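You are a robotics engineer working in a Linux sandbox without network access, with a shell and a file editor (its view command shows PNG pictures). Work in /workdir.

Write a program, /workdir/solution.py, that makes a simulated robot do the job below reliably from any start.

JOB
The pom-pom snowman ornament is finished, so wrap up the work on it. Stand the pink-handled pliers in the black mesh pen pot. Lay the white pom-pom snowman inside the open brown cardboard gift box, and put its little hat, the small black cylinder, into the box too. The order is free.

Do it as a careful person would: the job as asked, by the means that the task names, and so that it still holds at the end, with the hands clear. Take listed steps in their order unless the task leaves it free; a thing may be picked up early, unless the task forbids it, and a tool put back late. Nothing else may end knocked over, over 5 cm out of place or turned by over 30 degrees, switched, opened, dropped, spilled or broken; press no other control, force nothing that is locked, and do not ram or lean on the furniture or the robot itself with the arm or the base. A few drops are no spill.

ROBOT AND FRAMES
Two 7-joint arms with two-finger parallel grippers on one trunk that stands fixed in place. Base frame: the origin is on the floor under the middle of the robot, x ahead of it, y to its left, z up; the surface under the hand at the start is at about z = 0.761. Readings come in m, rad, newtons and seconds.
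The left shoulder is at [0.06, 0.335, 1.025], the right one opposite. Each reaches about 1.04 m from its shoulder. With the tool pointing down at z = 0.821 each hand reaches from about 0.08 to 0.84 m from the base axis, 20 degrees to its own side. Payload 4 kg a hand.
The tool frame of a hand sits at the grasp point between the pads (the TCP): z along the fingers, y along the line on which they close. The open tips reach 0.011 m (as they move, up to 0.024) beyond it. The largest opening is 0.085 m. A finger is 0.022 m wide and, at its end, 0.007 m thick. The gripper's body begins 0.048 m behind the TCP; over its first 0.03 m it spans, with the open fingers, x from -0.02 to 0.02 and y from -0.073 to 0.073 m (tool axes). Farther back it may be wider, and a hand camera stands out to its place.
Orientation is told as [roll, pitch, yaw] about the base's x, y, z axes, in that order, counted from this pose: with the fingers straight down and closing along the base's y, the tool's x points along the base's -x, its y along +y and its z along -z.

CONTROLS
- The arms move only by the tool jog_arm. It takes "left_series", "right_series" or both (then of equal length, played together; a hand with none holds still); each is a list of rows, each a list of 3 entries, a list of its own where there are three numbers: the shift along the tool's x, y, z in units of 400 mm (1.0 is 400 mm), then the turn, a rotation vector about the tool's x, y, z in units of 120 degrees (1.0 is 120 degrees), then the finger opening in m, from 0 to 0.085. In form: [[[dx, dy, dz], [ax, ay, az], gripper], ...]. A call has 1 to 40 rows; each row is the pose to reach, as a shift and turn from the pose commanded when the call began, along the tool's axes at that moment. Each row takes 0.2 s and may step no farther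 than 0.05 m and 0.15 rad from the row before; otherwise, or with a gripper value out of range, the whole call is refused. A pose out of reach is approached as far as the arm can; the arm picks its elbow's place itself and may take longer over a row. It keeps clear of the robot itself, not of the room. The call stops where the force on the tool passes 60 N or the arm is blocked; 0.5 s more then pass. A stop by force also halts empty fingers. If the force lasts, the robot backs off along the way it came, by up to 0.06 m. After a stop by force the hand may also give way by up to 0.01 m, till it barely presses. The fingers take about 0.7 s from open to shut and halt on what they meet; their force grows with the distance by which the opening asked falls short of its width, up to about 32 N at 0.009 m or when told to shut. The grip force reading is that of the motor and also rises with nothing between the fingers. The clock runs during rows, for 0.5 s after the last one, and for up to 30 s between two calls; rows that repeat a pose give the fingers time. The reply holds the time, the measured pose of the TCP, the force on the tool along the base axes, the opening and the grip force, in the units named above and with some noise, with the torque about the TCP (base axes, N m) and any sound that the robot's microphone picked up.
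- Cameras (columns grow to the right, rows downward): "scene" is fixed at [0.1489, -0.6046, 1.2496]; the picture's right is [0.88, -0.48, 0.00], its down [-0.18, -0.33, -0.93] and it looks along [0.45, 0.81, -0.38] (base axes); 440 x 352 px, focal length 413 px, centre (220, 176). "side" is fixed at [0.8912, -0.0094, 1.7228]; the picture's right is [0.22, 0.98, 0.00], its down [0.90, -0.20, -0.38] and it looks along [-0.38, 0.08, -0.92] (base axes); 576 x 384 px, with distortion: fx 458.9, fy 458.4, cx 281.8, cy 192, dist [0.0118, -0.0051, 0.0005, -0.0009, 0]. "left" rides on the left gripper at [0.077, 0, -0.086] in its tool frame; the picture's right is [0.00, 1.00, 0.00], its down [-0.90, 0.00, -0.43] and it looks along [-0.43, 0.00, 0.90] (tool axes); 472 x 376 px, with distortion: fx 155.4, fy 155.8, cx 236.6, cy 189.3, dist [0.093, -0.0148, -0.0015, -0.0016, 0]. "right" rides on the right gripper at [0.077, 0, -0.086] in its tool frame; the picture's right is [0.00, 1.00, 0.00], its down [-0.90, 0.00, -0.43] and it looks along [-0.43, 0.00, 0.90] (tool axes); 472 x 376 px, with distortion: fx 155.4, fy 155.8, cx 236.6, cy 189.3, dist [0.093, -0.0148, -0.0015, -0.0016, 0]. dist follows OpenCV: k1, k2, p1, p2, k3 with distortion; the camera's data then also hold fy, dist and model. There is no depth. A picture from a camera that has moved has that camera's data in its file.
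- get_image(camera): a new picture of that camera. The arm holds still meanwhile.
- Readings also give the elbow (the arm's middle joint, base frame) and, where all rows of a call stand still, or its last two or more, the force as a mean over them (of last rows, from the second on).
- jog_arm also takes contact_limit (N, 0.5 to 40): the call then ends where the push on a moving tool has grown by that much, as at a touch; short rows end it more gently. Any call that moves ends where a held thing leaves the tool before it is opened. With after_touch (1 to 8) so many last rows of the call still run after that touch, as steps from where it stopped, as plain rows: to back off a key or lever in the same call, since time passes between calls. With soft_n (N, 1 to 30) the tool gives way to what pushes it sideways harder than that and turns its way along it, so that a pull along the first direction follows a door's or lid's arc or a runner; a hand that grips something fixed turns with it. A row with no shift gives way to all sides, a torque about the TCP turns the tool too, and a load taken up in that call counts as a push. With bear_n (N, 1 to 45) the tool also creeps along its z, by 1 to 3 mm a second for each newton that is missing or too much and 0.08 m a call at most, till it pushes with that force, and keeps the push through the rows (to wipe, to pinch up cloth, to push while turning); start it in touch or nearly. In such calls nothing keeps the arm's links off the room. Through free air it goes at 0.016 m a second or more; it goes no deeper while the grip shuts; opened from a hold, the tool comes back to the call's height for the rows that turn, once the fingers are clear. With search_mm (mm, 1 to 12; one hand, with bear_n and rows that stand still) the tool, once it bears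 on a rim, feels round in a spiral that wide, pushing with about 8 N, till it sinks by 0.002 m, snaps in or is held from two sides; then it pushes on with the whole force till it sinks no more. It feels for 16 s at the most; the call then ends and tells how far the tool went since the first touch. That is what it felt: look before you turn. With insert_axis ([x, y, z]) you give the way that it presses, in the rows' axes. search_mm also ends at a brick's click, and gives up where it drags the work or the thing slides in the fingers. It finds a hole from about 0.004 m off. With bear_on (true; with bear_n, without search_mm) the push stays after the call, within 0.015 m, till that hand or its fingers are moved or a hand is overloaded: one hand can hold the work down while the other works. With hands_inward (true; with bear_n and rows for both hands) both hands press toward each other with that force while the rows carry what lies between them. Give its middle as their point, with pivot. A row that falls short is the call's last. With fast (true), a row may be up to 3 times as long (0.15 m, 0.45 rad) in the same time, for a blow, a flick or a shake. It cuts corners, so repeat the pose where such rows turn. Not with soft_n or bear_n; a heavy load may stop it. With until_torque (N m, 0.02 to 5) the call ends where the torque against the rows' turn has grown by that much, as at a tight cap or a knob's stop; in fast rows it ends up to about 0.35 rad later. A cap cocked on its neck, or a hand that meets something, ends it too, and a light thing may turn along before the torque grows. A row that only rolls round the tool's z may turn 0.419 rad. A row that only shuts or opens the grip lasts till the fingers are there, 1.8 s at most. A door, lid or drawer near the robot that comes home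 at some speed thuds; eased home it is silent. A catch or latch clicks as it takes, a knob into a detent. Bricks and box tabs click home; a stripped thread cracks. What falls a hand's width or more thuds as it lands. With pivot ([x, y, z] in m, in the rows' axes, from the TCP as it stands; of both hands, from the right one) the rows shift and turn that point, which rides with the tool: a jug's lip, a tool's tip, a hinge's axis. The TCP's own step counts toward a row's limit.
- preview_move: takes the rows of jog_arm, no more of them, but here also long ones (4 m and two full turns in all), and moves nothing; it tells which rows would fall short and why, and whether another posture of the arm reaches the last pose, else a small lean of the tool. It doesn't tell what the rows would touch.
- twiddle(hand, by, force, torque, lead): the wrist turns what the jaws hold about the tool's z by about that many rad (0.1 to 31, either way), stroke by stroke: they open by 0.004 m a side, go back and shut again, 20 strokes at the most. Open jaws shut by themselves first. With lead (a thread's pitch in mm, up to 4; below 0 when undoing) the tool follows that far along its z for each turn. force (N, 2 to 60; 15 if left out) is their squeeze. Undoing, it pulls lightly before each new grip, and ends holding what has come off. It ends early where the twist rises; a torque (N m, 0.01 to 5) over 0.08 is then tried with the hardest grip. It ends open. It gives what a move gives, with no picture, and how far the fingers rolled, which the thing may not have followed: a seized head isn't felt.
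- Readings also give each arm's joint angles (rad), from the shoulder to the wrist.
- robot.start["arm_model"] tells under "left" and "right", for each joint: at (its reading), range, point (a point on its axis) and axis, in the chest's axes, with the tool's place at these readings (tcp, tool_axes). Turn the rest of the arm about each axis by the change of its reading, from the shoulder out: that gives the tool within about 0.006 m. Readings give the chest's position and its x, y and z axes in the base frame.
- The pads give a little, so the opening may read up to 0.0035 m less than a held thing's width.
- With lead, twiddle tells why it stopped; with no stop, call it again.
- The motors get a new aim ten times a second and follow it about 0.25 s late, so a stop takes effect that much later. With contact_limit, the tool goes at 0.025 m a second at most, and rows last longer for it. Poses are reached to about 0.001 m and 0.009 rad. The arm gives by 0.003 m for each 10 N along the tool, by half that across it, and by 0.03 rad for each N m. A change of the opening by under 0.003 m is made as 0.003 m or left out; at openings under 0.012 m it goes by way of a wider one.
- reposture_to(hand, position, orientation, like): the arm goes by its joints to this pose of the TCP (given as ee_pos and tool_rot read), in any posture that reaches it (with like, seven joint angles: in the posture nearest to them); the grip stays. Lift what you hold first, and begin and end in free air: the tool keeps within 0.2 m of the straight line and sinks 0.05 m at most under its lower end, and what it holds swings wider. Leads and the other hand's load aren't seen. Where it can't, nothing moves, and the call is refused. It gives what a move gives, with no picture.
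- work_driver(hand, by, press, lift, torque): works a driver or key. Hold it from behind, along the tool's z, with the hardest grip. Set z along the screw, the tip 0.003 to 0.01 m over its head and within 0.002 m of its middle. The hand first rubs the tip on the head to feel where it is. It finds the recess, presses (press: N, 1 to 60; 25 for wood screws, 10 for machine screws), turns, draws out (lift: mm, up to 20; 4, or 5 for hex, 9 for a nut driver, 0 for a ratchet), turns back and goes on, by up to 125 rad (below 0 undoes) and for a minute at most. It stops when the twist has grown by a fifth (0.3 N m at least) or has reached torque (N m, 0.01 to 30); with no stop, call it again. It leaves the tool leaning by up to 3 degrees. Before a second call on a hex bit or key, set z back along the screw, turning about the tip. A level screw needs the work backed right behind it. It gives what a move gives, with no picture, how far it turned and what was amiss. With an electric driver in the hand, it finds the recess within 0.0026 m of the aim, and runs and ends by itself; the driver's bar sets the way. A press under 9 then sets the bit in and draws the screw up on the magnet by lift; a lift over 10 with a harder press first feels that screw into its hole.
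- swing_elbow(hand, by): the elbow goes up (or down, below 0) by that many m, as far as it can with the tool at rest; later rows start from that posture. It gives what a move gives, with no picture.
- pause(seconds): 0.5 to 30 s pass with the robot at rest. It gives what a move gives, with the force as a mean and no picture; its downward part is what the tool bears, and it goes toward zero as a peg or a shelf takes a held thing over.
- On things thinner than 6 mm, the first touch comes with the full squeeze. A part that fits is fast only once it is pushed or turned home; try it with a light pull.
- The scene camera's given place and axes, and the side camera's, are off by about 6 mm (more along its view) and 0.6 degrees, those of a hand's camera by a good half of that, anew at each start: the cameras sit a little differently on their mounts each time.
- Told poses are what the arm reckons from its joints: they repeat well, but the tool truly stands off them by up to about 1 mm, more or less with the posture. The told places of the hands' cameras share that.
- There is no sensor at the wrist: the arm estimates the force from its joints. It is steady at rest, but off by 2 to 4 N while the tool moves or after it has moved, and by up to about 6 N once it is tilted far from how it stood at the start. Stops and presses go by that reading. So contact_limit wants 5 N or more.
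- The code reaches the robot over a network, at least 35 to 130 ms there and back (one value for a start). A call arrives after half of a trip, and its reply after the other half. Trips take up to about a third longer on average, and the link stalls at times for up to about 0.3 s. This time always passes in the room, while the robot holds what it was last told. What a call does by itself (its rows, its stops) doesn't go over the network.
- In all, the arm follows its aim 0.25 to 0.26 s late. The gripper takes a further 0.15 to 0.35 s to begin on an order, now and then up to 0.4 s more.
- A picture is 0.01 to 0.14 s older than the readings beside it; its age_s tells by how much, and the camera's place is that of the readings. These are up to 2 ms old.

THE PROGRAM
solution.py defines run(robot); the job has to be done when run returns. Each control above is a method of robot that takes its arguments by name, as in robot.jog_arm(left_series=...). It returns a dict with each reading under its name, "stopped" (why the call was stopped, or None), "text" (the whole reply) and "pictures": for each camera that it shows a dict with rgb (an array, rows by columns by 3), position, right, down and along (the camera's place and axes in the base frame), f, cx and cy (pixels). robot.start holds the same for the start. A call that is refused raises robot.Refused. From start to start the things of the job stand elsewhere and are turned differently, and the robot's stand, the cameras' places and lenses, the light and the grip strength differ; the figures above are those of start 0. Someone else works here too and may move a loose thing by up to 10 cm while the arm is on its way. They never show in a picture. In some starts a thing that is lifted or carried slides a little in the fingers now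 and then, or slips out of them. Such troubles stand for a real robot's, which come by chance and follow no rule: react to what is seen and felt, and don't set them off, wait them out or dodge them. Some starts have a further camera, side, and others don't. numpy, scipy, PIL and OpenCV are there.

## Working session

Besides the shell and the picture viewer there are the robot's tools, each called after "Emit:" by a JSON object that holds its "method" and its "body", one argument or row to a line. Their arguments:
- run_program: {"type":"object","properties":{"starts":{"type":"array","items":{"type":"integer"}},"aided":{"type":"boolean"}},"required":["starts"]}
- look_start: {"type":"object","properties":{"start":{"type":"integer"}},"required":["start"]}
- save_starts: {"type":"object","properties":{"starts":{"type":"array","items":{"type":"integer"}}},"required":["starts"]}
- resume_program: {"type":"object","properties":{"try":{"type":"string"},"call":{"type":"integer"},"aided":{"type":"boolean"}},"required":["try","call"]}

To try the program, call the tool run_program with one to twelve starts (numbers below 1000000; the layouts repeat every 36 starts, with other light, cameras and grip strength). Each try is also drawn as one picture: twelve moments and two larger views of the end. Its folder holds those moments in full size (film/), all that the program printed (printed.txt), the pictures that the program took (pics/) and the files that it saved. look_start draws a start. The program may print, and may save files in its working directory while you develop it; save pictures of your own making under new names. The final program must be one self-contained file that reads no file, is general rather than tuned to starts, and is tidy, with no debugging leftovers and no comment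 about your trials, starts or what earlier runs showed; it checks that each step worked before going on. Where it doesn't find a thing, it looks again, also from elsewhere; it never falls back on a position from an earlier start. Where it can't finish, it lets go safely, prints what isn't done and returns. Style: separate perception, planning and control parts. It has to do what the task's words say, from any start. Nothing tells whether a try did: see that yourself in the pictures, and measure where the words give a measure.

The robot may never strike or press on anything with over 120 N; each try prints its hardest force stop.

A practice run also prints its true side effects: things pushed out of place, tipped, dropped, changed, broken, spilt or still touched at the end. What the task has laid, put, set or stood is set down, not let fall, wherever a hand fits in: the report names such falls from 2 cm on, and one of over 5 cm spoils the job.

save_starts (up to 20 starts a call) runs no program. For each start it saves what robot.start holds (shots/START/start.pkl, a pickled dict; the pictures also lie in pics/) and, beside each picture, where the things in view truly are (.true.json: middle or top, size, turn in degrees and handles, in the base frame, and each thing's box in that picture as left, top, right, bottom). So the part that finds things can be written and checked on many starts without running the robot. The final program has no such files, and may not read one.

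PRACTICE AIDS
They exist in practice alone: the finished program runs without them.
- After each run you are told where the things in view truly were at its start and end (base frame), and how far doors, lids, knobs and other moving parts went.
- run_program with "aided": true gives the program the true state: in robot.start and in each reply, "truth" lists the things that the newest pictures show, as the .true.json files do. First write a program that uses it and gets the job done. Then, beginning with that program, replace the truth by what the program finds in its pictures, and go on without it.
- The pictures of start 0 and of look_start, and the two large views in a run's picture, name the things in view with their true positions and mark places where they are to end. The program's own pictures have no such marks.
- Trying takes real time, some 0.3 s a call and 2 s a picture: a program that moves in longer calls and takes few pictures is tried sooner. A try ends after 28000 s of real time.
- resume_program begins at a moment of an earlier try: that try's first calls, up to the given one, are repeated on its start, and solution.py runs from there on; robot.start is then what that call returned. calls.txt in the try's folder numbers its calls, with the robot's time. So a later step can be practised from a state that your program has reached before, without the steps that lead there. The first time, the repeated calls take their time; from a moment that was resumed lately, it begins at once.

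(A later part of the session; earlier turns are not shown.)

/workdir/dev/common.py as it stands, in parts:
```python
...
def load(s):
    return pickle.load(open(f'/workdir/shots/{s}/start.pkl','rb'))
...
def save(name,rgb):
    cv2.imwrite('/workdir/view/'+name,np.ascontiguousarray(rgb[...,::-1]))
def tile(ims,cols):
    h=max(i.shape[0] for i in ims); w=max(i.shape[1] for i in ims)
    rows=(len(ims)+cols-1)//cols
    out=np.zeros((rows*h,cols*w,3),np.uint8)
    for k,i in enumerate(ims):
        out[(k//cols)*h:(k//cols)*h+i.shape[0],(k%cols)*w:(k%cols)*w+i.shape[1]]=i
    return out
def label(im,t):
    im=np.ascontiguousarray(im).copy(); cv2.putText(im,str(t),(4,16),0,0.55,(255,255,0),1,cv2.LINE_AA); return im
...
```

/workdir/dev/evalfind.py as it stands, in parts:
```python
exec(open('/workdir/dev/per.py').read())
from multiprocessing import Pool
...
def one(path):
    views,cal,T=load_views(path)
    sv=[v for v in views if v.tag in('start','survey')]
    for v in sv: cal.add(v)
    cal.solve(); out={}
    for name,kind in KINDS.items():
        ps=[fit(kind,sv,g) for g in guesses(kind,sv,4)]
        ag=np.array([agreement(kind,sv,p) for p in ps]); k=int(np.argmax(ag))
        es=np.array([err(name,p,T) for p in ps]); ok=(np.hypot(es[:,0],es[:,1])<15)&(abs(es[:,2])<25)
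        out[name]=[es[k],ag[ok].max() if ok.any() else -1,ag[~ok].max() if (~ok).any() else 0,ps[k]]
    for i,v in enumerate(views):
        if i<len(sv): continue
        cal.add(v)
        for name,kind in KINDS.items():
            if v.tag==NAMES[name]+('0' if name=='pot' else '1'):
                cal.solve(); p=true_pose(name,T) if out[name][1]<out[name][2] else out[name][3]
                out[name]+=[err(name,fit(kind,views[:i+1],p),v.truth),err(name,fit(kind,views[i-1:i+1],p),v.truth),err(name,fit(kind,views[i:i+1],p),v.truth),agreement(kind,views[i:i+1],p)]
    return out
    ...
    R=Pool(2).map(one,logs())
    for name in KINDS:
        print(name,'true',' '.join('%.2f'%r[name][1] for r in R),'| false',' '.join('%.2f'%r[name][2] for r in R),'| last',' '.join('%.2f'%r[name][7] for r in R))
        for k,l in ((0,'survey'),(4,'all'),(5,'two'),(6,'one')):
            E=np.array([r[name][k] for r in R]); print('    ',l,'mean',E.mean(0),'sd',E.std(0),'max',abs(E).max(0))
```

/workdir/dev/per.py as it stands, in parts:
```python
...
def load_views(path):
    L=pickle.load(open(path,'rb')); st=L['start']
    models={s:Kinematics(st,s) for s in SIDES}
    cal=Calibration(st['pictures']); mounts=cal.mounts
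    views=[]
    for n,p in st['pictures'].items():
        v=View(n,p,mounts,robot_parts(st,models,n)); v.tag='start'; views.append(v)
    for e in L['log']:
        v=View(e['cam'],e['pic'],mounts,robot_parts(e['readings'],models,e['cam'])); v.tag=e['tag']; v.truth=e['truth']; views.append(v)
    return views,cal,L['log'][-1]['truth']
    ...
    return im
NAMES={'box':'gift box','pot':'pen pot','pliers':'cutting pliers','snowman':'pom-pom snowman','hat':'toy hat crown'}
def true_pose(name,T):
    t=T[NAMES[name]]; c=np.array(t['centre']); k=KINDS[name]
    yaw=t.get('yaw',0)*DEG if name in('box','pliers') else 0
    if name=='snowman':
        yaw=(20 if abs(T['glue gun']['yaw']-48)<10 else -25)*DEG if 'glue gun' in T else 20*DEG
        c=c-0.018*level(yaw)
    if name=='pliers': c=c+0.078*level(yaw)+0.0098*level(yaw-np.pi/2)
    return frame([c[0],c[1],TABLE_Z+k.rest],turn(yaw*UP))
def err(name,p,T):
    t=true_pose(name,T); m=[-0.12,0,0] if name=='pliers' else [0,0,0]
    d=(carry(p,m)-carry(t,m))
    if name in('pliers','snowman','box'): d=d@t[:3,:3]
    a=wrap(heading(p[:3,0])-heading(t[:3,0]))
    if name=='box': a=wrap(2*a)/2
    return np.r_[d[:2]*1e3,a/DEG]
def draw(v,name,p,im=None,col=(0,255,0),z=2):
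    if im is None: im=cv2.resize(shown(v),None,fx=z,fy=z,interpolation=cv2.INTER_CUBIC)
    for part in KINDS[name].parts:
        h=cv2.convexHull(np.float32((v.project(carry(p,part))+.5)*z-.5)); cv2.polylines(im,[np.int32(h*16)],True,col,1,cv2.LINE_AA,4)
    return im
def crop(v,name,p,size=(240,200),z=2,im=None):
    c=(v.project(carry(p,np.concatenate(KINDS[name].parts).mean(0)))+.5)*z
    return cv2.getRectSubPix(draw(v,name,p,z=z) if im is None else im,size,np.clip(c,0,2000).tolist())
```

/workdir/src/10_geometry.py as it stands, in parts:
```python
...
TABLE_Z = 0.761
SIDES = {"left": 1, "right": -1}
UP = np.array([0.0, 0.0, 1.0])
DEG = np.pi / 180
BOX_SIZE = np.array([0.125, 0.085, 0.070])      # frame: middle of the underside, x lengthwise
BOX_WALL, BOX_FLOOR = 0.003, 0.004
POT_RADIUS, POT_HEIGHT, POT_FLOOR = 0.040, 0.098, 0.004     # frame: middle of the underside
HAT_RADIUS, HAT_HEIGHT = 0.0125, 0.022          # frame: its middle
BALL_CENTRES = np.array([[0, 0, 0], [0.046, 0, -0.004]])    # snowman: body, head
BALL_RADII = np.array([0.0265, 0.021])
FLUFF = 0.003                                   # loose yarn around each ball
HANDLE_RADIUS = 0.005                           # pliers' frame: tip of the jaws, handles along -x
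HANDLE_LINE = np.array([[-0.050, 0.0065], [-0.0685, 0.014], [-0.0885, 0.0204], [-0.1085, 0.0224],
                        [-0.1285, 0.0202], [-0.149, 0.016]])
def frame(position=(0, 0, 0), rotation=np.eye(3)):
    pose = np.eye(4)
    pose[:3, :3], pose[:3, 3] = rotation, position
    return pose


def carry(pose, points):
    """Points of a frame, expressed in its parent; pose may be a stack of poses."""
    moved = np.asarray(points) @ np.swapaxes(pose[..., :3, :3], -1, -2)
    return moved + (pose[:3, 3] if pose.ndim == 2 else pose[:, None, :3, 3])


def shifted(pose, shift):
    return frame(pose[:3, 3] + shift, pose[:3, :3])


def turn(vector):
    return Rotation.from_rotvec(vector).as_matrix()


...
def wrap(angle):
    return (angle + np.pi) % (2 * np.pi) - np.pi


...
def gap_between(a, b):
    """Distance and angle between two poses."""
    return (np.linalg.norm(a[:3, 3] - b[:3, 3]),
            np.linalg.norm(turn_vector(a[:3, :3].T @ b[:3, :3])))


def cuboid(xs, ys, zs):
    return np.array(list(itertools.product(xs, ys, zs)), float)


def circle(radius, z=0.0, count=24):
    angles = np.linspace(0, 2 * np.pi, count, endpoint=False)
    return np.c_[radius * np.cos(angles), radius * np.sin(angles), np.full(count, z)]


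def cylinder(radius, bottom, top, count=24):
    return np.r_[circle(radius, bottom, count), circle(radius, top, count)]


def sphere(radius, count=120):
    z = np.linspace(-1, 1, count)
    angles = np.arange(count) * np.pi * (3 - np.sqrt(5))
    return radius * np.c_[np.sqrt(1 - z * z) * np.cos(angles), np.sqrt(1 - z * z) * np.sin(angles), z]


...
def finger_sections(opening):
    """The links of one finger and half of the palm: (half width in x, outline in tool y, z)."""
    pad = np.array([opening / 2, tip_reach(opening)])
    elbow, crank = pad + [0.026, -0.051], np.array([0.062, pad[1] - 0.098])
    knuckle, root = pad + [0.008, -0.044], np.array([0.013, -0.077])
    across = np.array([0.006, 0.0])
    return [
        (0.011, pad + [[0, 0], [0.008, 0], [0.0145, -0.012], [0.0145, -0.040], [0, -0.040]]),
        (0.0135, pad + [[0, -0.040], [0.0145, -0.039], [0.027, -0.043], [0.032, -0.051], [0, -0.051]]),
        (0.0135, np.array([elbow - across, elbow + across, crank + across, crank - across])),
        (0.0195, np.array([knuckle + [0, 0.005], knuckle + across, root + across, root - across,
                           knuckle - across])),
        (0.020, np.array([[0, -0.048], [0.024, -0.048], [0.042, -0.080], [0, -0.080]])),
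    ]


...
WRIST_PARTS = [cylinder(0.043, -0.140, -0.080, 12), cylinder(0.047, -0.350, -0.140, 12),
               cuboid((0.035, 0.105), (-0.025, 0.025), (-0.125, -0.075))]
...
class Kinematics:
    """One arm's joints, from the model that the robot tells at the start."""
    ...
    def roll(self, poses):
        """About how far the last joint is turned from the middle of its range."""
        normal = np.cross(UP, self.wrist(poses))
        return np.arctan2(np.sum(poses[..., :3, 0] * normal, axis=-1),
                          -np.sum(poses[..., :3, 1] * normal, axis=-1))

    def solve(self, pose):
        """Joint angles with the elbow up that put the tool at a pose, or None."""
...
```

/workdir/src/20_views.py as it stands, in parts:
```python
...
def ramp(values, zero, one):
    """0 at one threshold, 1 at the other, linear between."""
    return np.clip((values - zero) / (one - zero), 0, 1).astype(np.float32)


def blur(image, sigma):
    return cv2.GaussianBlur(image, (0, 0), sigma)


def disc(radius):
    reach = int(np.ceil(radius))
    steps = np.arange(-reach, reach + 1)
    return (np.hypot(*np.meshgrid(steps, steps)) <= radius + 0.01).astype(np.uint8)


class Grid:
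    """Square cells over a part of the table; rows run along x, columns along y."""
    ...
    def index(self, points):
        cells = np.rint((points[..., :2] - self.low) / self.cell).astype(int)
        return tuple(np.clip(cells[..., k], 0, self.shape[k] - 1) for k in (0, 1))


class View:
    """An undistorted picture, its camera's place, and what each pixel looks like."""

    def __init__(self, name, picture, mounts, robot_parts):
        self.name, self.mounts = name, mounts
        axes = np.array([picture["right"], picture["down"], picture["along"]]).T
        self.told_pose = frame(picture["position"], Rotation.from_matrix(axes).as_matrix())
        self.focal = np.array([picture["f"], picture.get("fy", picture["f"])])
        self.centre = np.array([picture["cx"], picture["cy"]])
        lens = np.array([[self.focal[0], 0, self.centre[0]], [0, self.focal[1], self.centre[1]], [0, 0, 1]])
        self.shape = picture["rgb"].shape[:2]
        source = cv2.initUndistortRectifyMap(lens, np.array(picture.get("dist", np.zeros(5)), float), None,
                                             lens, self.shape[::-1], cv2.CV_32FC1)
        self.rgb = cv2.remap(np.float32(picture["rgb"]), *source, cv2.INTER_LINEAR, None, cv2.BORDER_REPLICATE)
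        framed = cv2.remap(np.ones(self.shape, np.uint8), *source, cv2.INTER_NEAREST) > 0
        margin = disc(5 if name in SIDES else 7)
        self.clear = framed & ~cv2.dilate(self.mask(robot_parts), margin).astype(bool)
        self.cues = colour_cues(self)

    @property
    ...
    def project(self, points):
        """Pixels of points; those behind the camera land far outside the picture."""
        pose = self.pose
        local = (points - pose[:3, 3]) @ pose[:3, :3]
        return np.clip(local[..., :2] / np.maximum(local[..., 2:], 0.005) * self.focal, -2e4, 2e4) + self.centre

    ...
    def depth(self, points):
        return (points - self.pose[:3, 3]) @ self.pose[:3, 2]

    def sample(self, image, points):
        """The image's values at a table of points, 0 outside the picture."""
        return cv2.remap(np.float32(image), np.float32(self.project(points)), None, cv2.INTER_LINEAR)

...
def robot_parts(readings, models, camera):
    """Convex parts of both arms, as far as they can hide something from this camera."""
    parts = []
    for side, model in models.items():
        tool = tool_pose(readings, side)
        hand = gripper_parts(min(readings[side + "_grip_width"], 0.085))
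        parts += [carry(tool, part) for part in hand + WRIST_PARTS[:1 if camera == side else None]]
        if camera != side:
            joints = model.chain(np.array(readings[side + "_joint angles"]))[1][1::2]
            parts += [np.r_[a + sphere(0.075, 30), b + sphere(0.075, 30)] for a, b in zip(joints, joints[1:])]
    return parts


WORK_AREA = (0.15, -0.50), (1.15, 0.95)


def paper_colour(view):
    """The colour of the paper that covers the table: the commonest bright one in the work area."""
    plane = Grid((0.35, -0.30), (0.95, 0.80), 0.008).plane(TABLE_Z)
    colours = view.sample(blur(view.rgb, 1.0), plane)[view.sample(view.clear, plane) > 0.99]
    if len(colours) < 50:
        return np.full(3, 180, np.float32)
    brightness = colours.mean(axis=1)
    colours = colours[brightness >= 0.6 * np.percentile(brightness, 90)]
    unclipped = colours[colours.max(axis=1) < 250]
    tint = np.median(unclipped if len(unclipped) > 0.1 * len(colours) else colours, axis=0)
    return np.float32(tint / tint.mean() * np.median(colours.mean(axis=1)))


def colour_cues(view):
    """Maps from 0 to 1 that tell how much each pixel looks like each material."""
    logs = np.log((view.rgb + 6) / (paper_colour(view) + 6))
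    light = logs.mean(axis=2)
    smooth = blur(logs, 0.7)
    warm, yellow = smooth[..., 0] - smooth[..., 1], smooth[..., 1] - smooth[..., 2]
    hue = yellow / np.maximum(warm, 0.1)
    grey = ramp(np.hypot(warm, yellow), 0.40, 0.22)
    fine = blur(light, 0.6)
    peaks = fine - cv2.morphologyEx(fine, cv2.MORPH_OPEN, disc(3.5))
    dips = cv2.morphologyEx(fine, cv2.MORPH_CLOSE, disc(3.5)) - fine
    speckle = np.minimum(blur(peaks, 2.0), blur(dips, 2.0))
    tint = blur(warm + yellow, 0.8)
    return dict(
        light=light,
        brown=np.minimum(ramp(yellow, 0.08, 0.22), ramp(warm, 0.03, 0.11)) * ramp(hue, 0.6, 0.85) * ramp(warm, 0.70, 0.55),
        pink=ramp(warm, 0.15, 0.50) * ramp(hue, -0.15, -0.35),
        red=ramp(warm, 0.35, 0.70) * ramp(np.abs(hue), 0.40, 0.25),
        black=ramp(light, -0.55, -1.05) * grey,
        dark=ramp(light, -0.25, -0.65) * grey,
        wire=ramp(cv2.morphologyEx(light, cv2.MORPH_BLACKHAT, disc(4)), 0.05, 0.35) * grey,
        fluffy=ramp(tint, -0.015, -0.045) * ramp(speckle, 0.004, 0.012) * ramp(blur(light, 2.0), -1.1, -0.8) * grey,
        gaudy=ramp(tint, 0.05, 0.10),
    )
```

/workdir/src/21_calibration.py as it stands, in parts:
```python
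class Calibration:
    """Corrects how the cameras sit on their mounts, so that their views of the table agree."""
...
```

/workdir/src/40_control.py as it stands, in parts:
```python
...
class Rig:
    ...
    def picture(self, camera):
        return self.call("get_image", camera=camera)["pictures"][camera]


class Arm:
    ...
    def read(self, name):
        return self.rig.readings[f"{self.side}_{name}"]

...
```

```bash
cd /workdir && python3 - <<'E'
s=open('src/20_views.py').read()
s=s.replace("def __init__(self, name, picture, mounts, robot_parts):","def __init__(self, name, picture, mounts, robot_parts, tints):")
s=s.replace("        self.cues = colour_cues(self)\n","        self.cues = colour_cues(self.rgb, paper_colour(self, tints))\n")
s=s.replace("""        self.centre = np.array([picture["cx"], picture["cy"]])""","""        self.centre = np.array([picture["cx"], picture["cy"]]) - 0.5""")
s=s.replace("""    def sample(self""",'''    def scale(self, point):
        """Pixels to the metre at a point."""
        return self.focal[0] / max(self.depth(point), 0.05)

    def sample(self''')
s=s.replace("""hand + WRIST_PARTS[:1 if camera == side else None]]""","""hand + ([] if camera == side else WRIST_PARTS)]""")
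i=s.index('WORK_AREA =')
s=s[:i]+'''WORK_AREA = (0.15, -0.50), (1.15, 0.95)


def paper_colour(view, tints):
    """The colour of the paper that covers the table; tints collects what this camera made of it."""
    plane = Grid((0.30, -0.30), (0.95, 0.80), 0.008).plane(TABLE_Z)
    colours = view.sample(blur(view.rgb, 1.0), plane)[view.sample(view.clear, plane) > 0.99] + 1
    colours = colours[colours.max(axis=1) < 1.5 * colours.min(axis=1)]
    brightness, tint = 180.0, np.ones(3)
    if len(colours) > 50:
        colours = colours[colours.mean(axis=1) >= 0.6 * np.percentile(colours.mean(axis=1), 90)]
        brightness = np.median(colours.mean(axis=1))
        tint = np.median(colours / colours.mean(axis=1, keepdims=True), axis=0)
        if brightness * tint.max() < 240:
            tints.append(tint)
    return np.float32(brightness * (np.median(tints, axis=0) if tints else tint))


def colour_cues(rgb, paper):
    """Maps from 0 to 1 that tell how much each pixel looks like each material."""
    logs = np.log((rgb + 6) / (paper + 6))
    light = logs.mean(axis=2)
    smooth = blur(logs, 0.7)
    warm, yellow = smooth[..., 0] - smooth[..., 1], smooth[..., 1] - smooth[..., 2]
    hue = yellow / np.maximum(warm, 0.1)
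    tint = blur(warm + yellow, 0.8)
    grey = ramp(np.hypot(warm, yellow), 0.40, 0.22)
    fine = blur(light, 0.6)
    speckle = np.minimum(blur(cv2.morphologyEx(fine, cv2.MORPH_TOPHAT, disc(3.5)), 2.0),
                         blur(cv2.morphologyEx(fine, cv2.MORPH_BLACKHAT, disc(3.5)), 2.0))
    cues = dict(
        light=light,
        brown=(np.minimum(ramp(yellow, 0.08, 0.22), ramp(warm, 0.03, 0.11))
               * ramp(hue, 0.6, 0.85) * ramp(warm, 0.70, 0.55)),
        pink=ramp(warm, 0.15, 0.50) * ramp(hue, -0.15, -0.35),
        red=ramp(warm, 0.35, 0.70) * ramp(np.abs(hue), 0.40, 0.25),
        orange=ramp(warm, 0.30, 0.55) * ramp(hue, 0.25, 0.45) * ramp(light, -0.9, -0.7),
        black=ramp(light, -0.55, -1.00) * grey,
        dark=ramp(light, -0.25, -0.65) * grey,
        wire=ramp(cv2.morphologyEx(light, cv2.MORPH_BLACKHAT, disc(4)), 0.05, 0.35) * grey,
        fluffy=(ramp(tint, -0.015, -0.045) * ramp(speckle, 0.004, 0.012)
                * ramp(blur(light, 2.0), -1.1, -0.8) * grey),
        gaudy=ramp(tint, 0.05, 0.10),
    )
    cues["clutter"] = np.maximum(ramp(np.hypot(warm, yellow), 0.12, 0.25), cues["black"]) * ramp(hue, -0.3, -0.1) ** (warm > 0.1)
    return cues
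'''
open('src/20_views.py','w').write(s)
s=open('src/10_geometry.py').read()
s=s.replace("[0.042, -0.080], [0, -0.080]","[0.042, -0.080], [0, -0.080]")
open('src/10_geometry.py','w').write(s)
E
cat > src/22_fit.py <<'E'


@dataclass
class Kind:
    """What a thing looks like: convex parts in its own frame, by colour cue; the first cue is the main one."""
    layers: dict
    solid: list         # convex parts that a hand has to keep clear of
    rest: float         # height of its frame over what it lies on
    headings: np.ndarray
    covers: tuple       # cues of what may stand in front of it
    enough: float       # the least agreement at which it counts as found

    @property
    def points(self):
        return np.concatenate(self.solid)

    @property
    def middle(self):
        return (self.points.min(axis=0) + self.points.max(axis=0)) / 2


def handle_parts():
    beads = [[sphere(HANDLE_RADIUS, 30) + [x, side * y, 0] for x, y in HANDLE_LINE] for side in (1, -1)]
    return [np.r_[a, b] for row in beads for a, b in zip(row, row[1:])]


def rim_parts():
    rings = np.stack([circle(radius, z, 16) for radius in (POT_RADIUS - 0.003, POT_RADIUS)
                      for z in (POT_HEIGHT - 0.005, POT_HEIGHT)], axis=1)
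    return list(np.concatenate([rings, np.roll(rings, 1, axis=0)], axis=1))


def wall_parts():
    (x, y), heights = BOX_SIZE[:2] / 2, (0, BOX_SIZE[2])
    return [wall for side in (1, -1) for wall in (cuboid((side * x, side * (x - BOX_WALL)), (-y, y), heights),
                                                  cuboid((-x, x), (side * y, side * (y - BOX_WALL)), heights))]


def ball_parts(fluff):
    return [centre + sphere(radius + fluff) for centre, radius in zip(BALL_CENTRES, BALL_RADII)]


HAT_PART = cylinder(HAT_RADIUS, -HAT_HEIGHT / 2, HAT_HEIGHT / 2)
POT_BASE = cylinder(POT_RADIUS, 0, POT_FLOOR)
PLIERS_HEAD = cuboid((-0.047, -0.015), (-0.010, 0.010), (-0.005, 0.005))
PLIERS_JAWS = np.r_[PLIERS_HEAD[4:], cuboid((0,), (-0.003, 0.003), (-0.003, 0.003))]
ROUND = np.zeros(1)
KINDS = {
    "box": Kind({"brown": [np.concatenate(wall_parts())]}, wall_parts(),
                0.0, np.arange(0, 180, 15) * DEG, ("fluffy", "red", "black", "pink"), 0.60),
    "pot": Kind({"dark": [POT_BASE], "wire": rim_parts()}, [POT_BASE] + rim_parts(),
                0.0, ROUND, ("brown", "red", "pink"), 0.30),
    "pliers": Kind({"pink": handle_parts(), "black": [PLIERS_JAWS]}, handle_parts() + [PLIERS_HEAD, PLIERS_JAWS],
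                   HANDLE_RADIUS, np.arange(0, 360, 10) * DEG, ("brown", "red"), 0.30),
    "yarn": Kind({"fluffy": [sphere(YARN_RADIUS)]}, [sphere(YARN_RADIUS)],
                 YARN_RADIUS, ROUND, ("gaudy",), 0.35),
    "snowman": Kind({"fluffy": ball_parts(FLUFF), "orange": [NOSE + sphere(0.004, 30)]}, ball_parts(0),
                    BALL_RADII[0], np.arange(0, 360, 20) * DEG, ("gaudy",), 0.30),
    "hat": Kind({"black": [HAT_PART]}, [HAT_PART], HAT_HEIGHT / 2, ROUND, ("brown", "red", "pink"), 0.45),
}
FLAT_DISC = Kind({"black": [cylinder(0.019, 0, 0.002)]}, [cylinder(0.019, 0, 0.002)],
                 0.0, ROUND, KINDS["hat"].covers, 0.45)


def silhouette(outlines, shape):
    """The share of each pixel that convex point sets cover."""
    mask = np.zeros(shape, np.uint8)
    for points in np.int32(np.rint(outlines * 16)):
        cv2.fillConvexPoly(mask, cv2.convexHull(points), 255, cv2.LINE_AA, 4)
    return mask / np.float32(255)


def uncovered(view, kind):
    """Where a view would show this kind of thing if it were there."""
    return view.clear * (1 - np.max([view.cues[cue] for cue in kind.covers], axis=0))


class Patch:
    """The part of a view around a thing, ready for comparing poses of that thing with it."""

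    def __init__(self, view, kind, pose):
        self.view, self.parts = view, {cue: np.array(parts) for cue, parts in kind.layers.items()}
        pixels = view.project(carry(pose, kind.points))
        self.scale = view.scale(carry(pose, kind.middle))
        margin, size = 0.03 * self.scale + 3, np.array(view.shape[::-1])
        self.corner = np.clip(pixels.min(axis=0) - margin, 0, size - 2).astype(int)
        end = np.clip(pixels.max(axis=0) + margin, self.corner + 2, size).astype(int)
        window = np.s_[self.corner[1]:end[1], self.corner[0]:end[0]]
        self.clear, in_sight = np.float32(view.clear[window]), uncovered(view, kind)[window]
        self.pros = {cue: view.cues[cue][window] * self.clear for cue in self.parts}
        self.cons = {cue: (1 - view.cues[cue][window]) * in_sight for cue in self.parts}
        self.gains = {cue: blur(self.pros[cue] - self.cons[cue], 1.2) for cue in self.parts}

    def _outlines(self, pose, cue):
        return self.view.project(carry(pose, self.parts[cue])) - self.corner

    def score(self, pose):
        """Pixels that speak for a pose, less those that speak against it."""
        return sum(np.vdot(silhouette(self._outlines(pose, cue), gain.shape), gain)
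                   for cue, gain in self.gains.items())

    def judge(self, pose):
        """How much of the thing is in sight, and how well its colours fill its outline and end there."""
        sights, contrasts = [], []
        for cue, pros in self.pros.items():
            outlines = self._outlines(pose, cue)
            inside = silhouette(outlines, self.clear.shape)
            core = inside * blur(inside, 1.2) ** 3
            around = cv2.dilate(inside, disc(max(2.5, 0.008 * self.scale))) - cv2.dilate(inside, disc(1))
            framed = np.mean((outlines >= 0).all(axis=-1) & (outlines < self.clear.shape[::-1]).all(axis=-1))
            seen = np.vdot(core, pros + self.cons[cue])
            sights.append(framed * seen / (core.sum() + 0.1))
            contrasts.append(np.vdot(core, pros) / (seen + 0.1) - np.vdot(around, pros) / (np.vdot(around, self.clear) + 1))
        return sights[0], contrasts[0] * (1 - 0.4 * sum(1 - contrast for contrast in contrasts[1:]))


def fit(kind, views, pose, loose=False, stiffness=0.0):
    """The pose nearby at which the thing's outline suits the views best; loose lets it tilt and rise."""
    patches = [patch for patch in (Patch(view, kind, pose) for view in views) if patch.clear.any()]
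    middle, reach = carry(pose, kind.middle), np.ptp(kind.points, axis=0).max() / 2
    free = list(range(6)) if loose else [0, 1] if len(kind.headings) == 1 else [0, 1, 5]

    def posed(values):
        step = np.zeros(6)
        step[free] = values
        return frame(middle + step[:3], turn(step[3:] / reach)) @ shifted(pose, -middle)

    def cost(values):
        moved = posed(values)
        return (0.01 + stiffness) * np.sum((1000 * values) ** 2) - sum(patch.score(moved) for patch in patches)

    values = np.zeros(len(free))
    for size in (0.006, 0.002):
        simplex = values + size * np.r_[np.zeros((1, len(free))), np.eye(len(free))]
        values = optimize.minimize(cost, values, method="Nelder-Mead",
                                   options=dict(initial_simplex=simplex, xatol=size / 8, fatol=np.inf)).x
    return posed(values)


def agreement(kind, views, pose):
    """From 0 to 1: how well the views that have the thing in sight bear out this pose."""
    patches = [Patch(view, kind, pose) for view in views]
    sight, contrast = np.array([patch.judge(pose) for patch in patches]).T
    weights = sight ** 2 * np.minimum([patch.scale / 500 for patch in patches], 1) ** 2
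    return np.sum(weights * contrast) / (np.sum(weights) + 0.05)


def consensus(views, cue, plane, kind=None):
    """The mean of a cue over the views that see each point of a plane, sharper views counting more."""
    total, seen = 0, 0
    for view in views:
        weight = np.minimum(view.focal[0] / np.maximum(view.depth(plane), 0.05) / 500, 1.5) ** 2
        found = view.cues[cue] * view.clear
        total = total + weight * view.sample(found, plane)
        seen = seen + weight * view.sample(np.maximum(found, uncovered(view, kind)) if kind else view.clear, plane)
    return np.float32(total / (seen + 0.2))


def guesses(kind, views, base, count):
    """The likeliest poses of a thing that lies at a height, found by its outline from above."""
    grid, half = Grid(*WORK_AREA, 0.003), 40
    poses = [frame(UP * (base + kind.rest), turn(angle * UP)) @ frame(kind.middle * [-1, -1, 0])
             for angle in kind.headings]
    scores = np.zeros((len(poses),) + grid.shape, np.float32)
    for weight, (cue, parts) in zip((1.0, 0.25), kind.layers.items()):
        found = consensus(views, cue, grid.plane(base + kind.rest + np.mean(parts, axis=(0, 1))[2]), kind)
        for score, pose in zip(scores, poses):
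            inside = silhouette(carry(pose, parts)[..., 1::-1] / grid.cell + half, (2 * half + 1,) * 2)
            around = cv2.dilate(inside, disc(4)) - cv2.dilate(inside, disc(1))
            score += weight * cv2.filter2D(found, -1, inside / inside.sum() - around / around.sum())
    results = []
    for _ in range(count):
        k, i, j = np.unravel_index(scores.argmax(), scores.shape)
        results.append(shifted(poses[k], np.r_[grid.xy[i, j], 0]))
        alike = np.abs(wrap(kind.headings - kind.headings[k])) < 60 * DEG
        scores[alike, max(i - 10, 0):i + 11, max(j - 10, 0):j + 11] = -1
    return results
E
sed -i 's/^FLUFF = .*/FLUFF = 0.003                                   # loose yarn around each ball\nNOSE = np.array([0.043, -0.003, 0.022])\nYARN_RADIUS = 0.046/' src/10_geometry.py
python3 - <<'E'
s=open('/workdir/dev/per.py').read()
s=s.replace("    views=[]\n","    views=[]; tints={n:[] for n in st['pictures']}\n").replace("robot_parts(st,models,n))","robot_parts(st,models,n),tints[n])").replace("models,e['cam']))","models,e['cam']),tints[e['cam']])")
s=s.replace("for part in KINDS[name].parts:","for part in sum(KINDS[name].layers.values(),[]):").replace("np.concatenate(KINDS[name].parts).mean(0)","KINDS[name].middle")
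s=s.replace("'hat':'toy hat crown'}","'hat':'toy hat crown','yarn':'yarn ball'}")
open('/workdir/dev/per.py','w').write(s)
s=open('/workdir/dev/evalfind.py').read()
s=s.replace("guesses(kind,sv,4)","guesses(kind,sv,TABLE_Z,4)").replace("for name in KINDS:\n","for name in KINDS:\n        if name=='yarn':\n            print(name,' '.join('%.2f/%.2f'%tuple(r[name][1:3]) for r in R if name in r),np.array([r[name][0] for r in R if name in r]).mean(0)); continue\n")
s=s.replace("        ps=[fit","        if NAMES[name] not in T: continue\n        ps=[fit")
s=s.replace("if v.tag==NAMES[name]","if name in out and v.tag==NAMES[name]")
open('/workdir/dev/evalfind.py','w').write(s)
E
python3 dev/evalfind.py
cat > /tmp/a.py <<'E'
exec(open('/workdir/dev/per.py').read())
for path in logs()[:6]:
    views,cal,T=load_views(path)
    for v in views: cal.add(v)
    cal.solve(); k=KINDS['snowman']; p=fit(k,views,true_pose('snowman',T))
    nose=Kind({'orange':[sphere(0.005,30)]},[sphere(0.005,30)],0,ROUND,('red',),0)
    q=fit(nose,views,p@frame(NOSE),True); pl=fit(k,views,p,True)
    print(np.linalg.solve(p,q[:,3])[:3]*1e3, 'loose centres z',(carry(pl,BALL_CENTRES)[:,2]-TABLE_Z)*1e3)
E
python3 /tmp/a.py
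```

```text
box true 0.95 0.96 0.94 0.95 0.96 0.92 0.96 0.97 0.96 0.97 0.96 0.97 | false 0.00 0.14 0.49 0.00 0.00 0.00 0.00 0.00 0.00 0.00 0.00 0.54 | last 0.86 0.78 0.89 0.90 0.90 0.90 0.89 0.89 0.90 0.90 0.89 0.91
     survey mean [-0.   0.3  0. ] sd [1.2 1.1 0.5] max [2.8 2.7 1.1]
     all mean [-0.4  0.6  0.1] sd [1.3 1.2 0.3] max [2.3 2.3 0.5]
     two mean [-0.2  0.4  0.2] sd [1.2 1.3 0.3] max [2.1 2.5 0.5]
     one mean [-0.1  0.5  0.2] sd [1.1 1.6 0.3] max [2.1 2.8 0.7]
pot true 0.55 0.55 0.56 0.64 0.61 0.59 0.56 0.48 0.57 0.62 0.57 0.63 | false 0.25 0.23 0.24 0.27 0.43 0.29 0.23 0.42 0.25 0.39 0.43 0.23 | last 0.49 0.61 0.49 0.60 0.47 0.47 0.66 0.55 0.53 0.66 0.61 0.57
     survey mean [-1. -0.  0.] sd [1. 2. 0.] max [3.3 4.2 0. ]
     all mean [-0.9  0.4  0. ] sd [0.9 1.5 0. ] max [2.3 2.7 0. ]
     two mean [-0.6  0.8  0. ] sd [0.9 1.2 0. ] max [2. 3. 0.]
     one mean [-0.3  0.6  0. ] sd [1.1 1.1 0. ] max [2. 3. 0.]
pliers true 0.71 0.66 0.65 0.59 0.65 0.68 0.70 0.75 0.59 0.71 0.69 0.71 | false 0.41 0.38 0.40 0.39 0.42 0.36 0.37 0.39 0.36 0.36 0.38 0.40 | last 0.56 0.60 0.81 0.68 0.60 0.75 0.85 0.89 0.83 0.89 0.81 0.76
     survey mean [0.8 0.7 0. ] sd [1.5 1.2 0.6] max [3.5 3.1 1.2]
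     all mean [0.9 0.5 0.1] sd [1.4 0.9 0.3] max [3.8 1.9 0.7]
     two mean [0.6 0.4 0. ] sd [1.3 1.  0.5] max [3.5 2.5 1.4]
     one mean [ 0.6  0.5 -0. ] sd [1.3 1.1 0.5] max [3.3 2.7 1.3]
yarn 0.41/0.29 0.42/0.40 0.26/0.40 0.41/0.39 0.41/0.40 0.22/0.32 0.34/0.35 0.39/0.43 0.38/0.50 0.28/0.46 0.42/0.40 0.36/0.33 [ -7.7 -84.9   0. ]
snowman true 0.53 0.64 0.43 0.60 0.59 0.41 0.61 0.63 0.63 0.69 0.63 0.59 | false 0.26 0.31 0.23 0.27 0.29 0.23 0.28 0.12 0.36 0.35 0.28 0.30 | last 0.72 0.61 0.63 0.75 0.65 0.67 0.62 0.61 0.56 0.66 0.69 0.67
     survey mean [ 1.5 -0.9  1.4] sd [1.4 1.2 2. ] max [3.8 3.8 4.4]
     all mean [ 1.  -1.1  1.7] sd [1.3 1.3 1.9] max [3.9 3.3 4.1]
     two mean [ 1.  -1.   2.2] sd [1.7 1.  2.7] max [4.1 2.9 5.7]
     one mean [ 1.1 -1.   2.8] sd [1.9 1.1 2.1] max [4.2 3.  6.5]
hat true 0.73 0.73 0.70 0.77 0.67 0.81 0.73 0.81 0.73 0.66 0.74 0.82 | false 0.50 0.56 0.63 0.65 0.67 0.64 0.27 0.59 0.42 0.70 0.60 0.44 | last 0.80 0.81 0.81 0.76 0.48 0.81 0.78 0.81 0.81 0.69 0.71 0.82
     survey mean [34.7 27.8  0. ] sd [114.2  89.7   0. ] max [413.5 325.3   0. ]
     all mean [0.1 0.4 0. ] sd [1.1 1.9 0. ] max [2.2 3.8 0. ]
     two mean [-0.  0.  0.] sd [1.5 2.2 0. ] max [3.6 5.3 0. ]
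     one mean [0.1 0.3 0. ] sd [1.2 1.7 0. ] max [2.7 2.8 0. ]
[43.4 -3.8 17.8] loose centres z [25.7 20.3]
[45.3 -4.  21.7] loose centres z [25.6 20.1]
[44.8  1.4 34.6] loose centres z [24.6 18.9]
[42.1 -4.4 17.9] loose centres z [27.  21.4]
[44.6 -3.3 18.2] loose centres z [25.8 21.2]
[44.4 -5.  18.6] loose centres z [27.2 20.1]
```

```bash
cd /workdir && python3 - <<'E'
s=open('src/10_geometry.py').read()
s=s.replace("NOSE = np.array([0.043, -0.003, 0.022])\nYARN_RADIUS = 0.046","NOSE = np.array([0.044, -0.004, 0.019])")
s=s.replace("[0.046, 0, -0.004]","[0.046, 0, -0.005]").replace("[0.0265, 0.021]","[0.026, 0.021]")
open('src/10_geometry.py','w').write(s)
s=open('src/22_fit.py').read()
s=s.replace('''    "yarn": Kind({"fluffy": [sphere(YARN_RADIUS)]}, [sphere(YARN_RADIUS)],
                 YARN_RADIUS, ROUND, ("gaudy",), 0.35),
''','')
s=s.replace("    enough: float       # the least agreement at which it counts as found\n","    enough: float       # the least agreement at which it counts as found\n    badge: float = 0.4  # how much of the agreement hangs on the second cue\n")
s=s.replace('("brown", "red", "pink"), 0.30),\n    "pliers"','("brown", "red", "pink"), 0.30, badge=0.8),\n    "pliers"')
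s=s.replace('("brown", "red"), 0.30)','("brown", "red"), 0.45)').replace('("gaudy",), 0.30)','("gaudy",), 0.33, badge=0.3)').replace('("brown", "red", "pink"), 0.45),\n}','("brown", "red", "pink"), 0.50),\n}')
s=s.replace("(1 - 0.4 * sum(1 - contrast for contrast in contrasts[1:]))","(1 - self.badge * sum(1 - contrast for contrast in contrasts[1:]))")
s=s.replace("        self.view, self.parts = view, {cue: np.array(parts) for cue, parts in kind.layers.items()}","        self.view, self.badge = view, kind.badge\n        self.parts = {cue: np.array(parts) for cue, parts in kind.layers.items()}")
open('src/22_fit.py','w').write(s)
E
cat > src/23_scene.py <<'E'


class Scene:
    """All that has been seen so far, and where the things of the job are believed to be."""

    MEMORY = 16         # views that a search draws on

    def __init__(self, cameras, models):
        self.models, self.calibration = models, Calibration(cameras)
        self.tints = {name: [] for name in cameras}
        self.views, self.poses = [], {}
        self.since = dict.fromkeys(KINDS, 0)    # first view taken after each thing last moved
        self.hints = {name: [] for name in KINDS}

    def add(self, pictures, readings):
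        """Takes in pictures of one moment; gives their views."""
        views = [View(name, picture, self.calibration.mounts, robot_parts(readings, self.models, name),
                      self.tints[name]) for name, picture in pictures.items()]
        for view in views:
            self.calibration.add(view)
        self.calibration.solve()
        self.views += views
        return views

    def forget(self, name, hints=(), keep=0):
        """A thing has moved, perhaps to one of some poses; only the last few views may still show it."""
        self.poses.pop(name, None)
        self.since[name], self.hints[name] = len(self.views) - keep, list(hints)

    def views_of(self, name):
        return self.views[self.since[name]:][-self.MEMORY:]

    def _is_other_thing(self, name, pose, views):
        """Whether a find is better explained by something else that looks alike."""
        middle = carry(pose, KINDS[name].middle)
        if "pot" in self.poses and name in ("hat", "snowman"):
            if np.linalg.norm(middle[:2] - self.poses["pot"][:2, 3]) < POT_RADIUS + 0.005:
                return True
        if name != "hat":
            return False
        if "pliers" in self.poses and np.linalg.norm(middle - carry(self.poses["pliers"], [-0.008, 0, 0])) < 0.015:
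            return True
        flat = fit(FLAT_DISC, views, frame([*middle[:2], TABLE_Z]))
        return (sum(Patch(view, FLAT_DISC, flat).score(flat) for view in views)
                > sum(Patch(view, KINDS[name], pose).score(pose) for view in views))

    def _settle(self, name, views, pose):
        """Lets a find tilt and rise where the views clearly ask for that."""
        kind = KINDS[name]
        if name in ("box", "pot") or len({tuple(view.told_pose[:3, 3].round(2)) for view in views}) < 2:
            return pose
        loose = fit(kind, views, pose, loose=True)
        if name == "hat":
            loose = frame(loose[:3, 3])
        rise = np.abs(carry(loose, kind.points)[:, 2] - carry(pose, kind.points)[:, 2]).max()
        return loose if rise > (0.004 if name == "pliers" else 0.007) else pose

    def _candidates(self, name, views):
        """Groups of poses to try, the likeliest group first."""
        kind = KINDS[name]
        yield [fit(kind, views, hint, loose=name == "pliers") for hint in self.hints[name]]
        yield [fit(kind, views, guess) for guess in guesses(kind, views, TABLE_Z, 5)]
        if name not in ("box", "pot"):
            yield [fit(kind, views, guess, loose=True) for rise in (0.012, 0.030, 0.050, 0.070)
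                   for guess in guesses(kind, views, TABLE_Z + rise, 2)]

    def search(self, name):
        """Looks for a thing in the views taken since it last moved; tells whether it was found."""
        kind, views = KINDS[name], self.views_of(name)
        if not views:
            return False
        anchor = self.poses.get("box")
        for group in self._candidates(name, views):
            finds = []
            for pose in group:
                merit = agreement(kind, views, pose)
                if merit > kind.enough and not self._is_other_thing(name, pose, views):
                    remoteness = 0 if anchor is None else gap_between(anchor, pose)[0]
                    finds.append((merit - 0.2 * remoteness, pose))
            if finds:
                self.poses[name] = self._settle(name, views, max(finds, key=lambda find: find[0])[1])
                return True
        return False

    def sight(self, name, views):
        """The largest share of a thing's place that any of the views shows in some detail."""
        pose = self.poses[name]
        patches = [Patch(view, KINDS[name], pose) for view in views]
        return max(patch.judge(pose)[0] * (patch.scale > 300) for patch in patches)

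    def confirm(self, name, views):
        """Whether new views show a thing where it was; if so, they sharpen its pose."""
        kind, before = KINDS[name], self.poses[name]
        now = fit(kind, views, before)
        shift = np.linalg.norm(carry(now, kind.points) - carry(before, kind.points), axis=1).mean()
        if shift > 0.009 or agreement(kind, views, now) < 0.7 * kind.enough:
            return False
        self.poses[name] = fit(kind, self.views_of(name)[-8:], now)
        return True

    def heights(self, grid, without):
        """How high things stand over each cell (0 where nothing does), and where thin clutter lies."""
        heights = np.zeros(grid.shape, np.float32)
        views = self.views[-self.MEMORY:]
        known = np.zeros(grid.shape, np.uint8)
        for name, pose in self.poses.items():
            outline = carry(pose, KINDS[name].points)
            known |= footprint(grid, outline if name != "pliers" else carry(pose, np.r_[PLIERS_HEAD, PLIERS_JAWS]))
            for part in KINDS[name].solid * (name != without):
                stamp(heights, grid, carry(pose, part))
        for cue, least, keep_off in (("red", 0.7, 0.0), ("fluffy", 0.5, 0.025)):
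            free = cv2.dilate(known, disc(keep_off / grid.cell)) == 0
            for z in np.arange(0.024, 0.11, 0.012) + TABLE_Z:
                filled = np.uint8((consensus(views, cue, grid.plane(z)) > least) & free)
                filled = cv2.morphologyEx(filled, cv2.MORPH_OPEN, disc(0.003 / grid.cell))
                heights = np.maximum(heights, filled * np.float32(z + 0.006))
        clutter = np.uint8((consensus(views, "clutter", grid.plane(TABLE_Z + 0.003)) > 0.5)
                           & (cv2.dilate(known, disc(0.005 / grid.cell)) == 0))
        solid = np.uint8((consensus(views, "clutter", grid.plane(TABLE_Z + 0.010)) > 0.75) & (known == 0))
        solid = cv2.morphologyEx(solid, cv2.MORPH_OPEN, disc(0.008 / grid.cell))
        return np.maximum(heights, solid * np.float32(TABLE_Z + 0.018)), clutter


def footprint(grid, points):
    cells = (points[None, :, 1::-1] - grid.low[::-1]) / grid.cell
    mask = np.zeros(grid.shape, np.uint8)
    return cv2.fillConvexPoly(mask, cv2.convexHull(np.int32(np.rint(cells[0]))), 1)


def stamp(heights, grid, part):
    """Raises a height map to the top of a convex part."""
    levels = np.linspace(part[:, 2].mean(), part[:, 2].max(), 6)
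    for low, high in zip(np.r_[0, levels[1:]], levels[1:]):
        np.maximum(heights, footprint(grid, part[part[:, 2] >= low]) * np.float32(high), out=heights)
E
cat >> dev/per.py <<'E'
def load_scene(path,upto=None):
    L=pickle.load(open(path,'rb')); st=L['start']
    sc=Scene(st['pictures'],{s:Kinematics(st,s) for s in SIDES})
    for v in sc.add(st['pictures'],st): v.tag='start'
    for e in L['log']:
        if upto and not upto(e): break
        sc.add({e['cam']:e['pic']},e['readings'])[0].tag=e['tag']
    return sc,L['log'][-1]['truth'],L
def hmap(sc,grid,without):
    h,c=sc.heights(grid,without)
    im=cv2.applyColorMap(np.uint8(np.clip((h-TABLE_Z)/0.11,0,1)*255),cv2.COLORMAP_TURBO)[...,::-1].copy(); im[h==0]=255; im[(c>0)&(h==0)]=90
    return im[::-1,::-1]
E
cat > /tmp/a.py <<'E'
exec(open('/workdir/dev/per.py').read())
from multiprocessing import Pool
cv2.setNumThreads(1)
def one(path):
    sc,T,L=load_scene(path,lambda e:e['tag']=='survey'); s=path[14:-8]; t=time.time()
    for n in KINDS:
        ok=sc.search(n); s+=' | %s %s'%(n[:3],'%.0fmm %.2f t%.0f'%(np.hypot(*err(n,sc.poses[n],T)[:2]),agreement(KINDS[n],sc.views,sc.poses[n]),np.arccos(min(1,sc.poses[n][2,2]))/DEG) if ok else 'NONE')
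    t1=time.time(); c=sc.poses['box'][:3,3]
    im=hmap(sc,Grid(c[:2]-[0.3,0.3],c[:2]+[0.35,0.45],0.002),None)
    print(s,'%.1f %.1fs'%(t1-t,time.time()-t1))
    return label(im,path[14:-8])
if __name__=='__main__':
    save('a.png',tile(Pool(2).map(one,logs()),4))
E
python3 /tmp/a.py
```

```text
007_start1 | box 2mm 0.96 t0 | pot 3mm 0.38 t0 | pli 1mm 0.73 t5 | sno 3mm 0.55 t14 | hat 1mm 0.75 t0 3.7 1.6s
007_start18 | box 1mm 0.96 t0 | pot NONE | pli 3mm 0.68 t3 | sno 1mm 0.67 t0 | hat 1mm 0.72 t0 3.5 1.5s
008_start40 | box 1mm 0.96 t0 | pot 2mm 0.42 t0 | pli 1mm 0.71 t0 | sno 2mm 0.61 t0 | hat 1mm 0.73 t0 3.7 1.5s
008_start46 | box 1mm 0.97 t0 | pot 1mm 0.37 t0 | pli 1mm 0.76 t0 | sno 1mm 0.61 t0 | hat 1mm 0.81 t0 3.8 1.8s
008_start62 | box 1mm 0.96 t0 | pot 2mm 0.41 t0 | pli 1mm 0.72 t2 | sno 2mm 0.66 t0 | hat 3mm 0.74 t0 3.7 1.6s
008_start70 | box 1mm 0.97 t0 | pot 1mm 0.45 t0 | pli 2mm 0.71 t0 | sno 4mm 0.56 t28 | hat 2mm 0.81 t0 3.7 1.7s
008_start13 | box 3mm 0.95 t0 | pot 3mm 0.43 t0 | pli 4mm 0.69 t2 | sno 1mm 0.36 t32 | hat 3mm 0.70 t0 3.1 1.4s
008_start22 | box 2mm 0.95 t0 | pot 2mm 0.49 t0 | pli 3mm 0.61 t4 | sno 4mm 0.61 t0 | hat 2mm 0.78 t0 3.4 1.6s
008_start33 | box 3mm 0.97 t0 | pot 4mm 0.45 t0 | pli 5mm 0.65 t0 | sno 2mm 0.59 t0 | hat 2mm 0.68 t0 4.0 1.7s
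008_start35 | box 1mm 0.93 t0 | pot 2mm 0.41 t0 | pli 2mm 0.68 t0 | sno 3mm 0.43 t0 | hat 2mm 0.81 t0 3.1 1.3s
008_start50 | box 2mm 0.96 t0 | pot 3mm 0.37 t0 | pli 1mm 0.64 t10 | sno 3mm 0.65 t10 | hat 1mm 0.74 t0 3.7 1.6s
008_start56 | box 1mm 0.97 t0 | pot 2mm 0.47 t0 | pli 2mm 0.72 t0 | sno 0mm 0.68 t0 | hat 4mm 0.67 t0 3.9 1.5s
```

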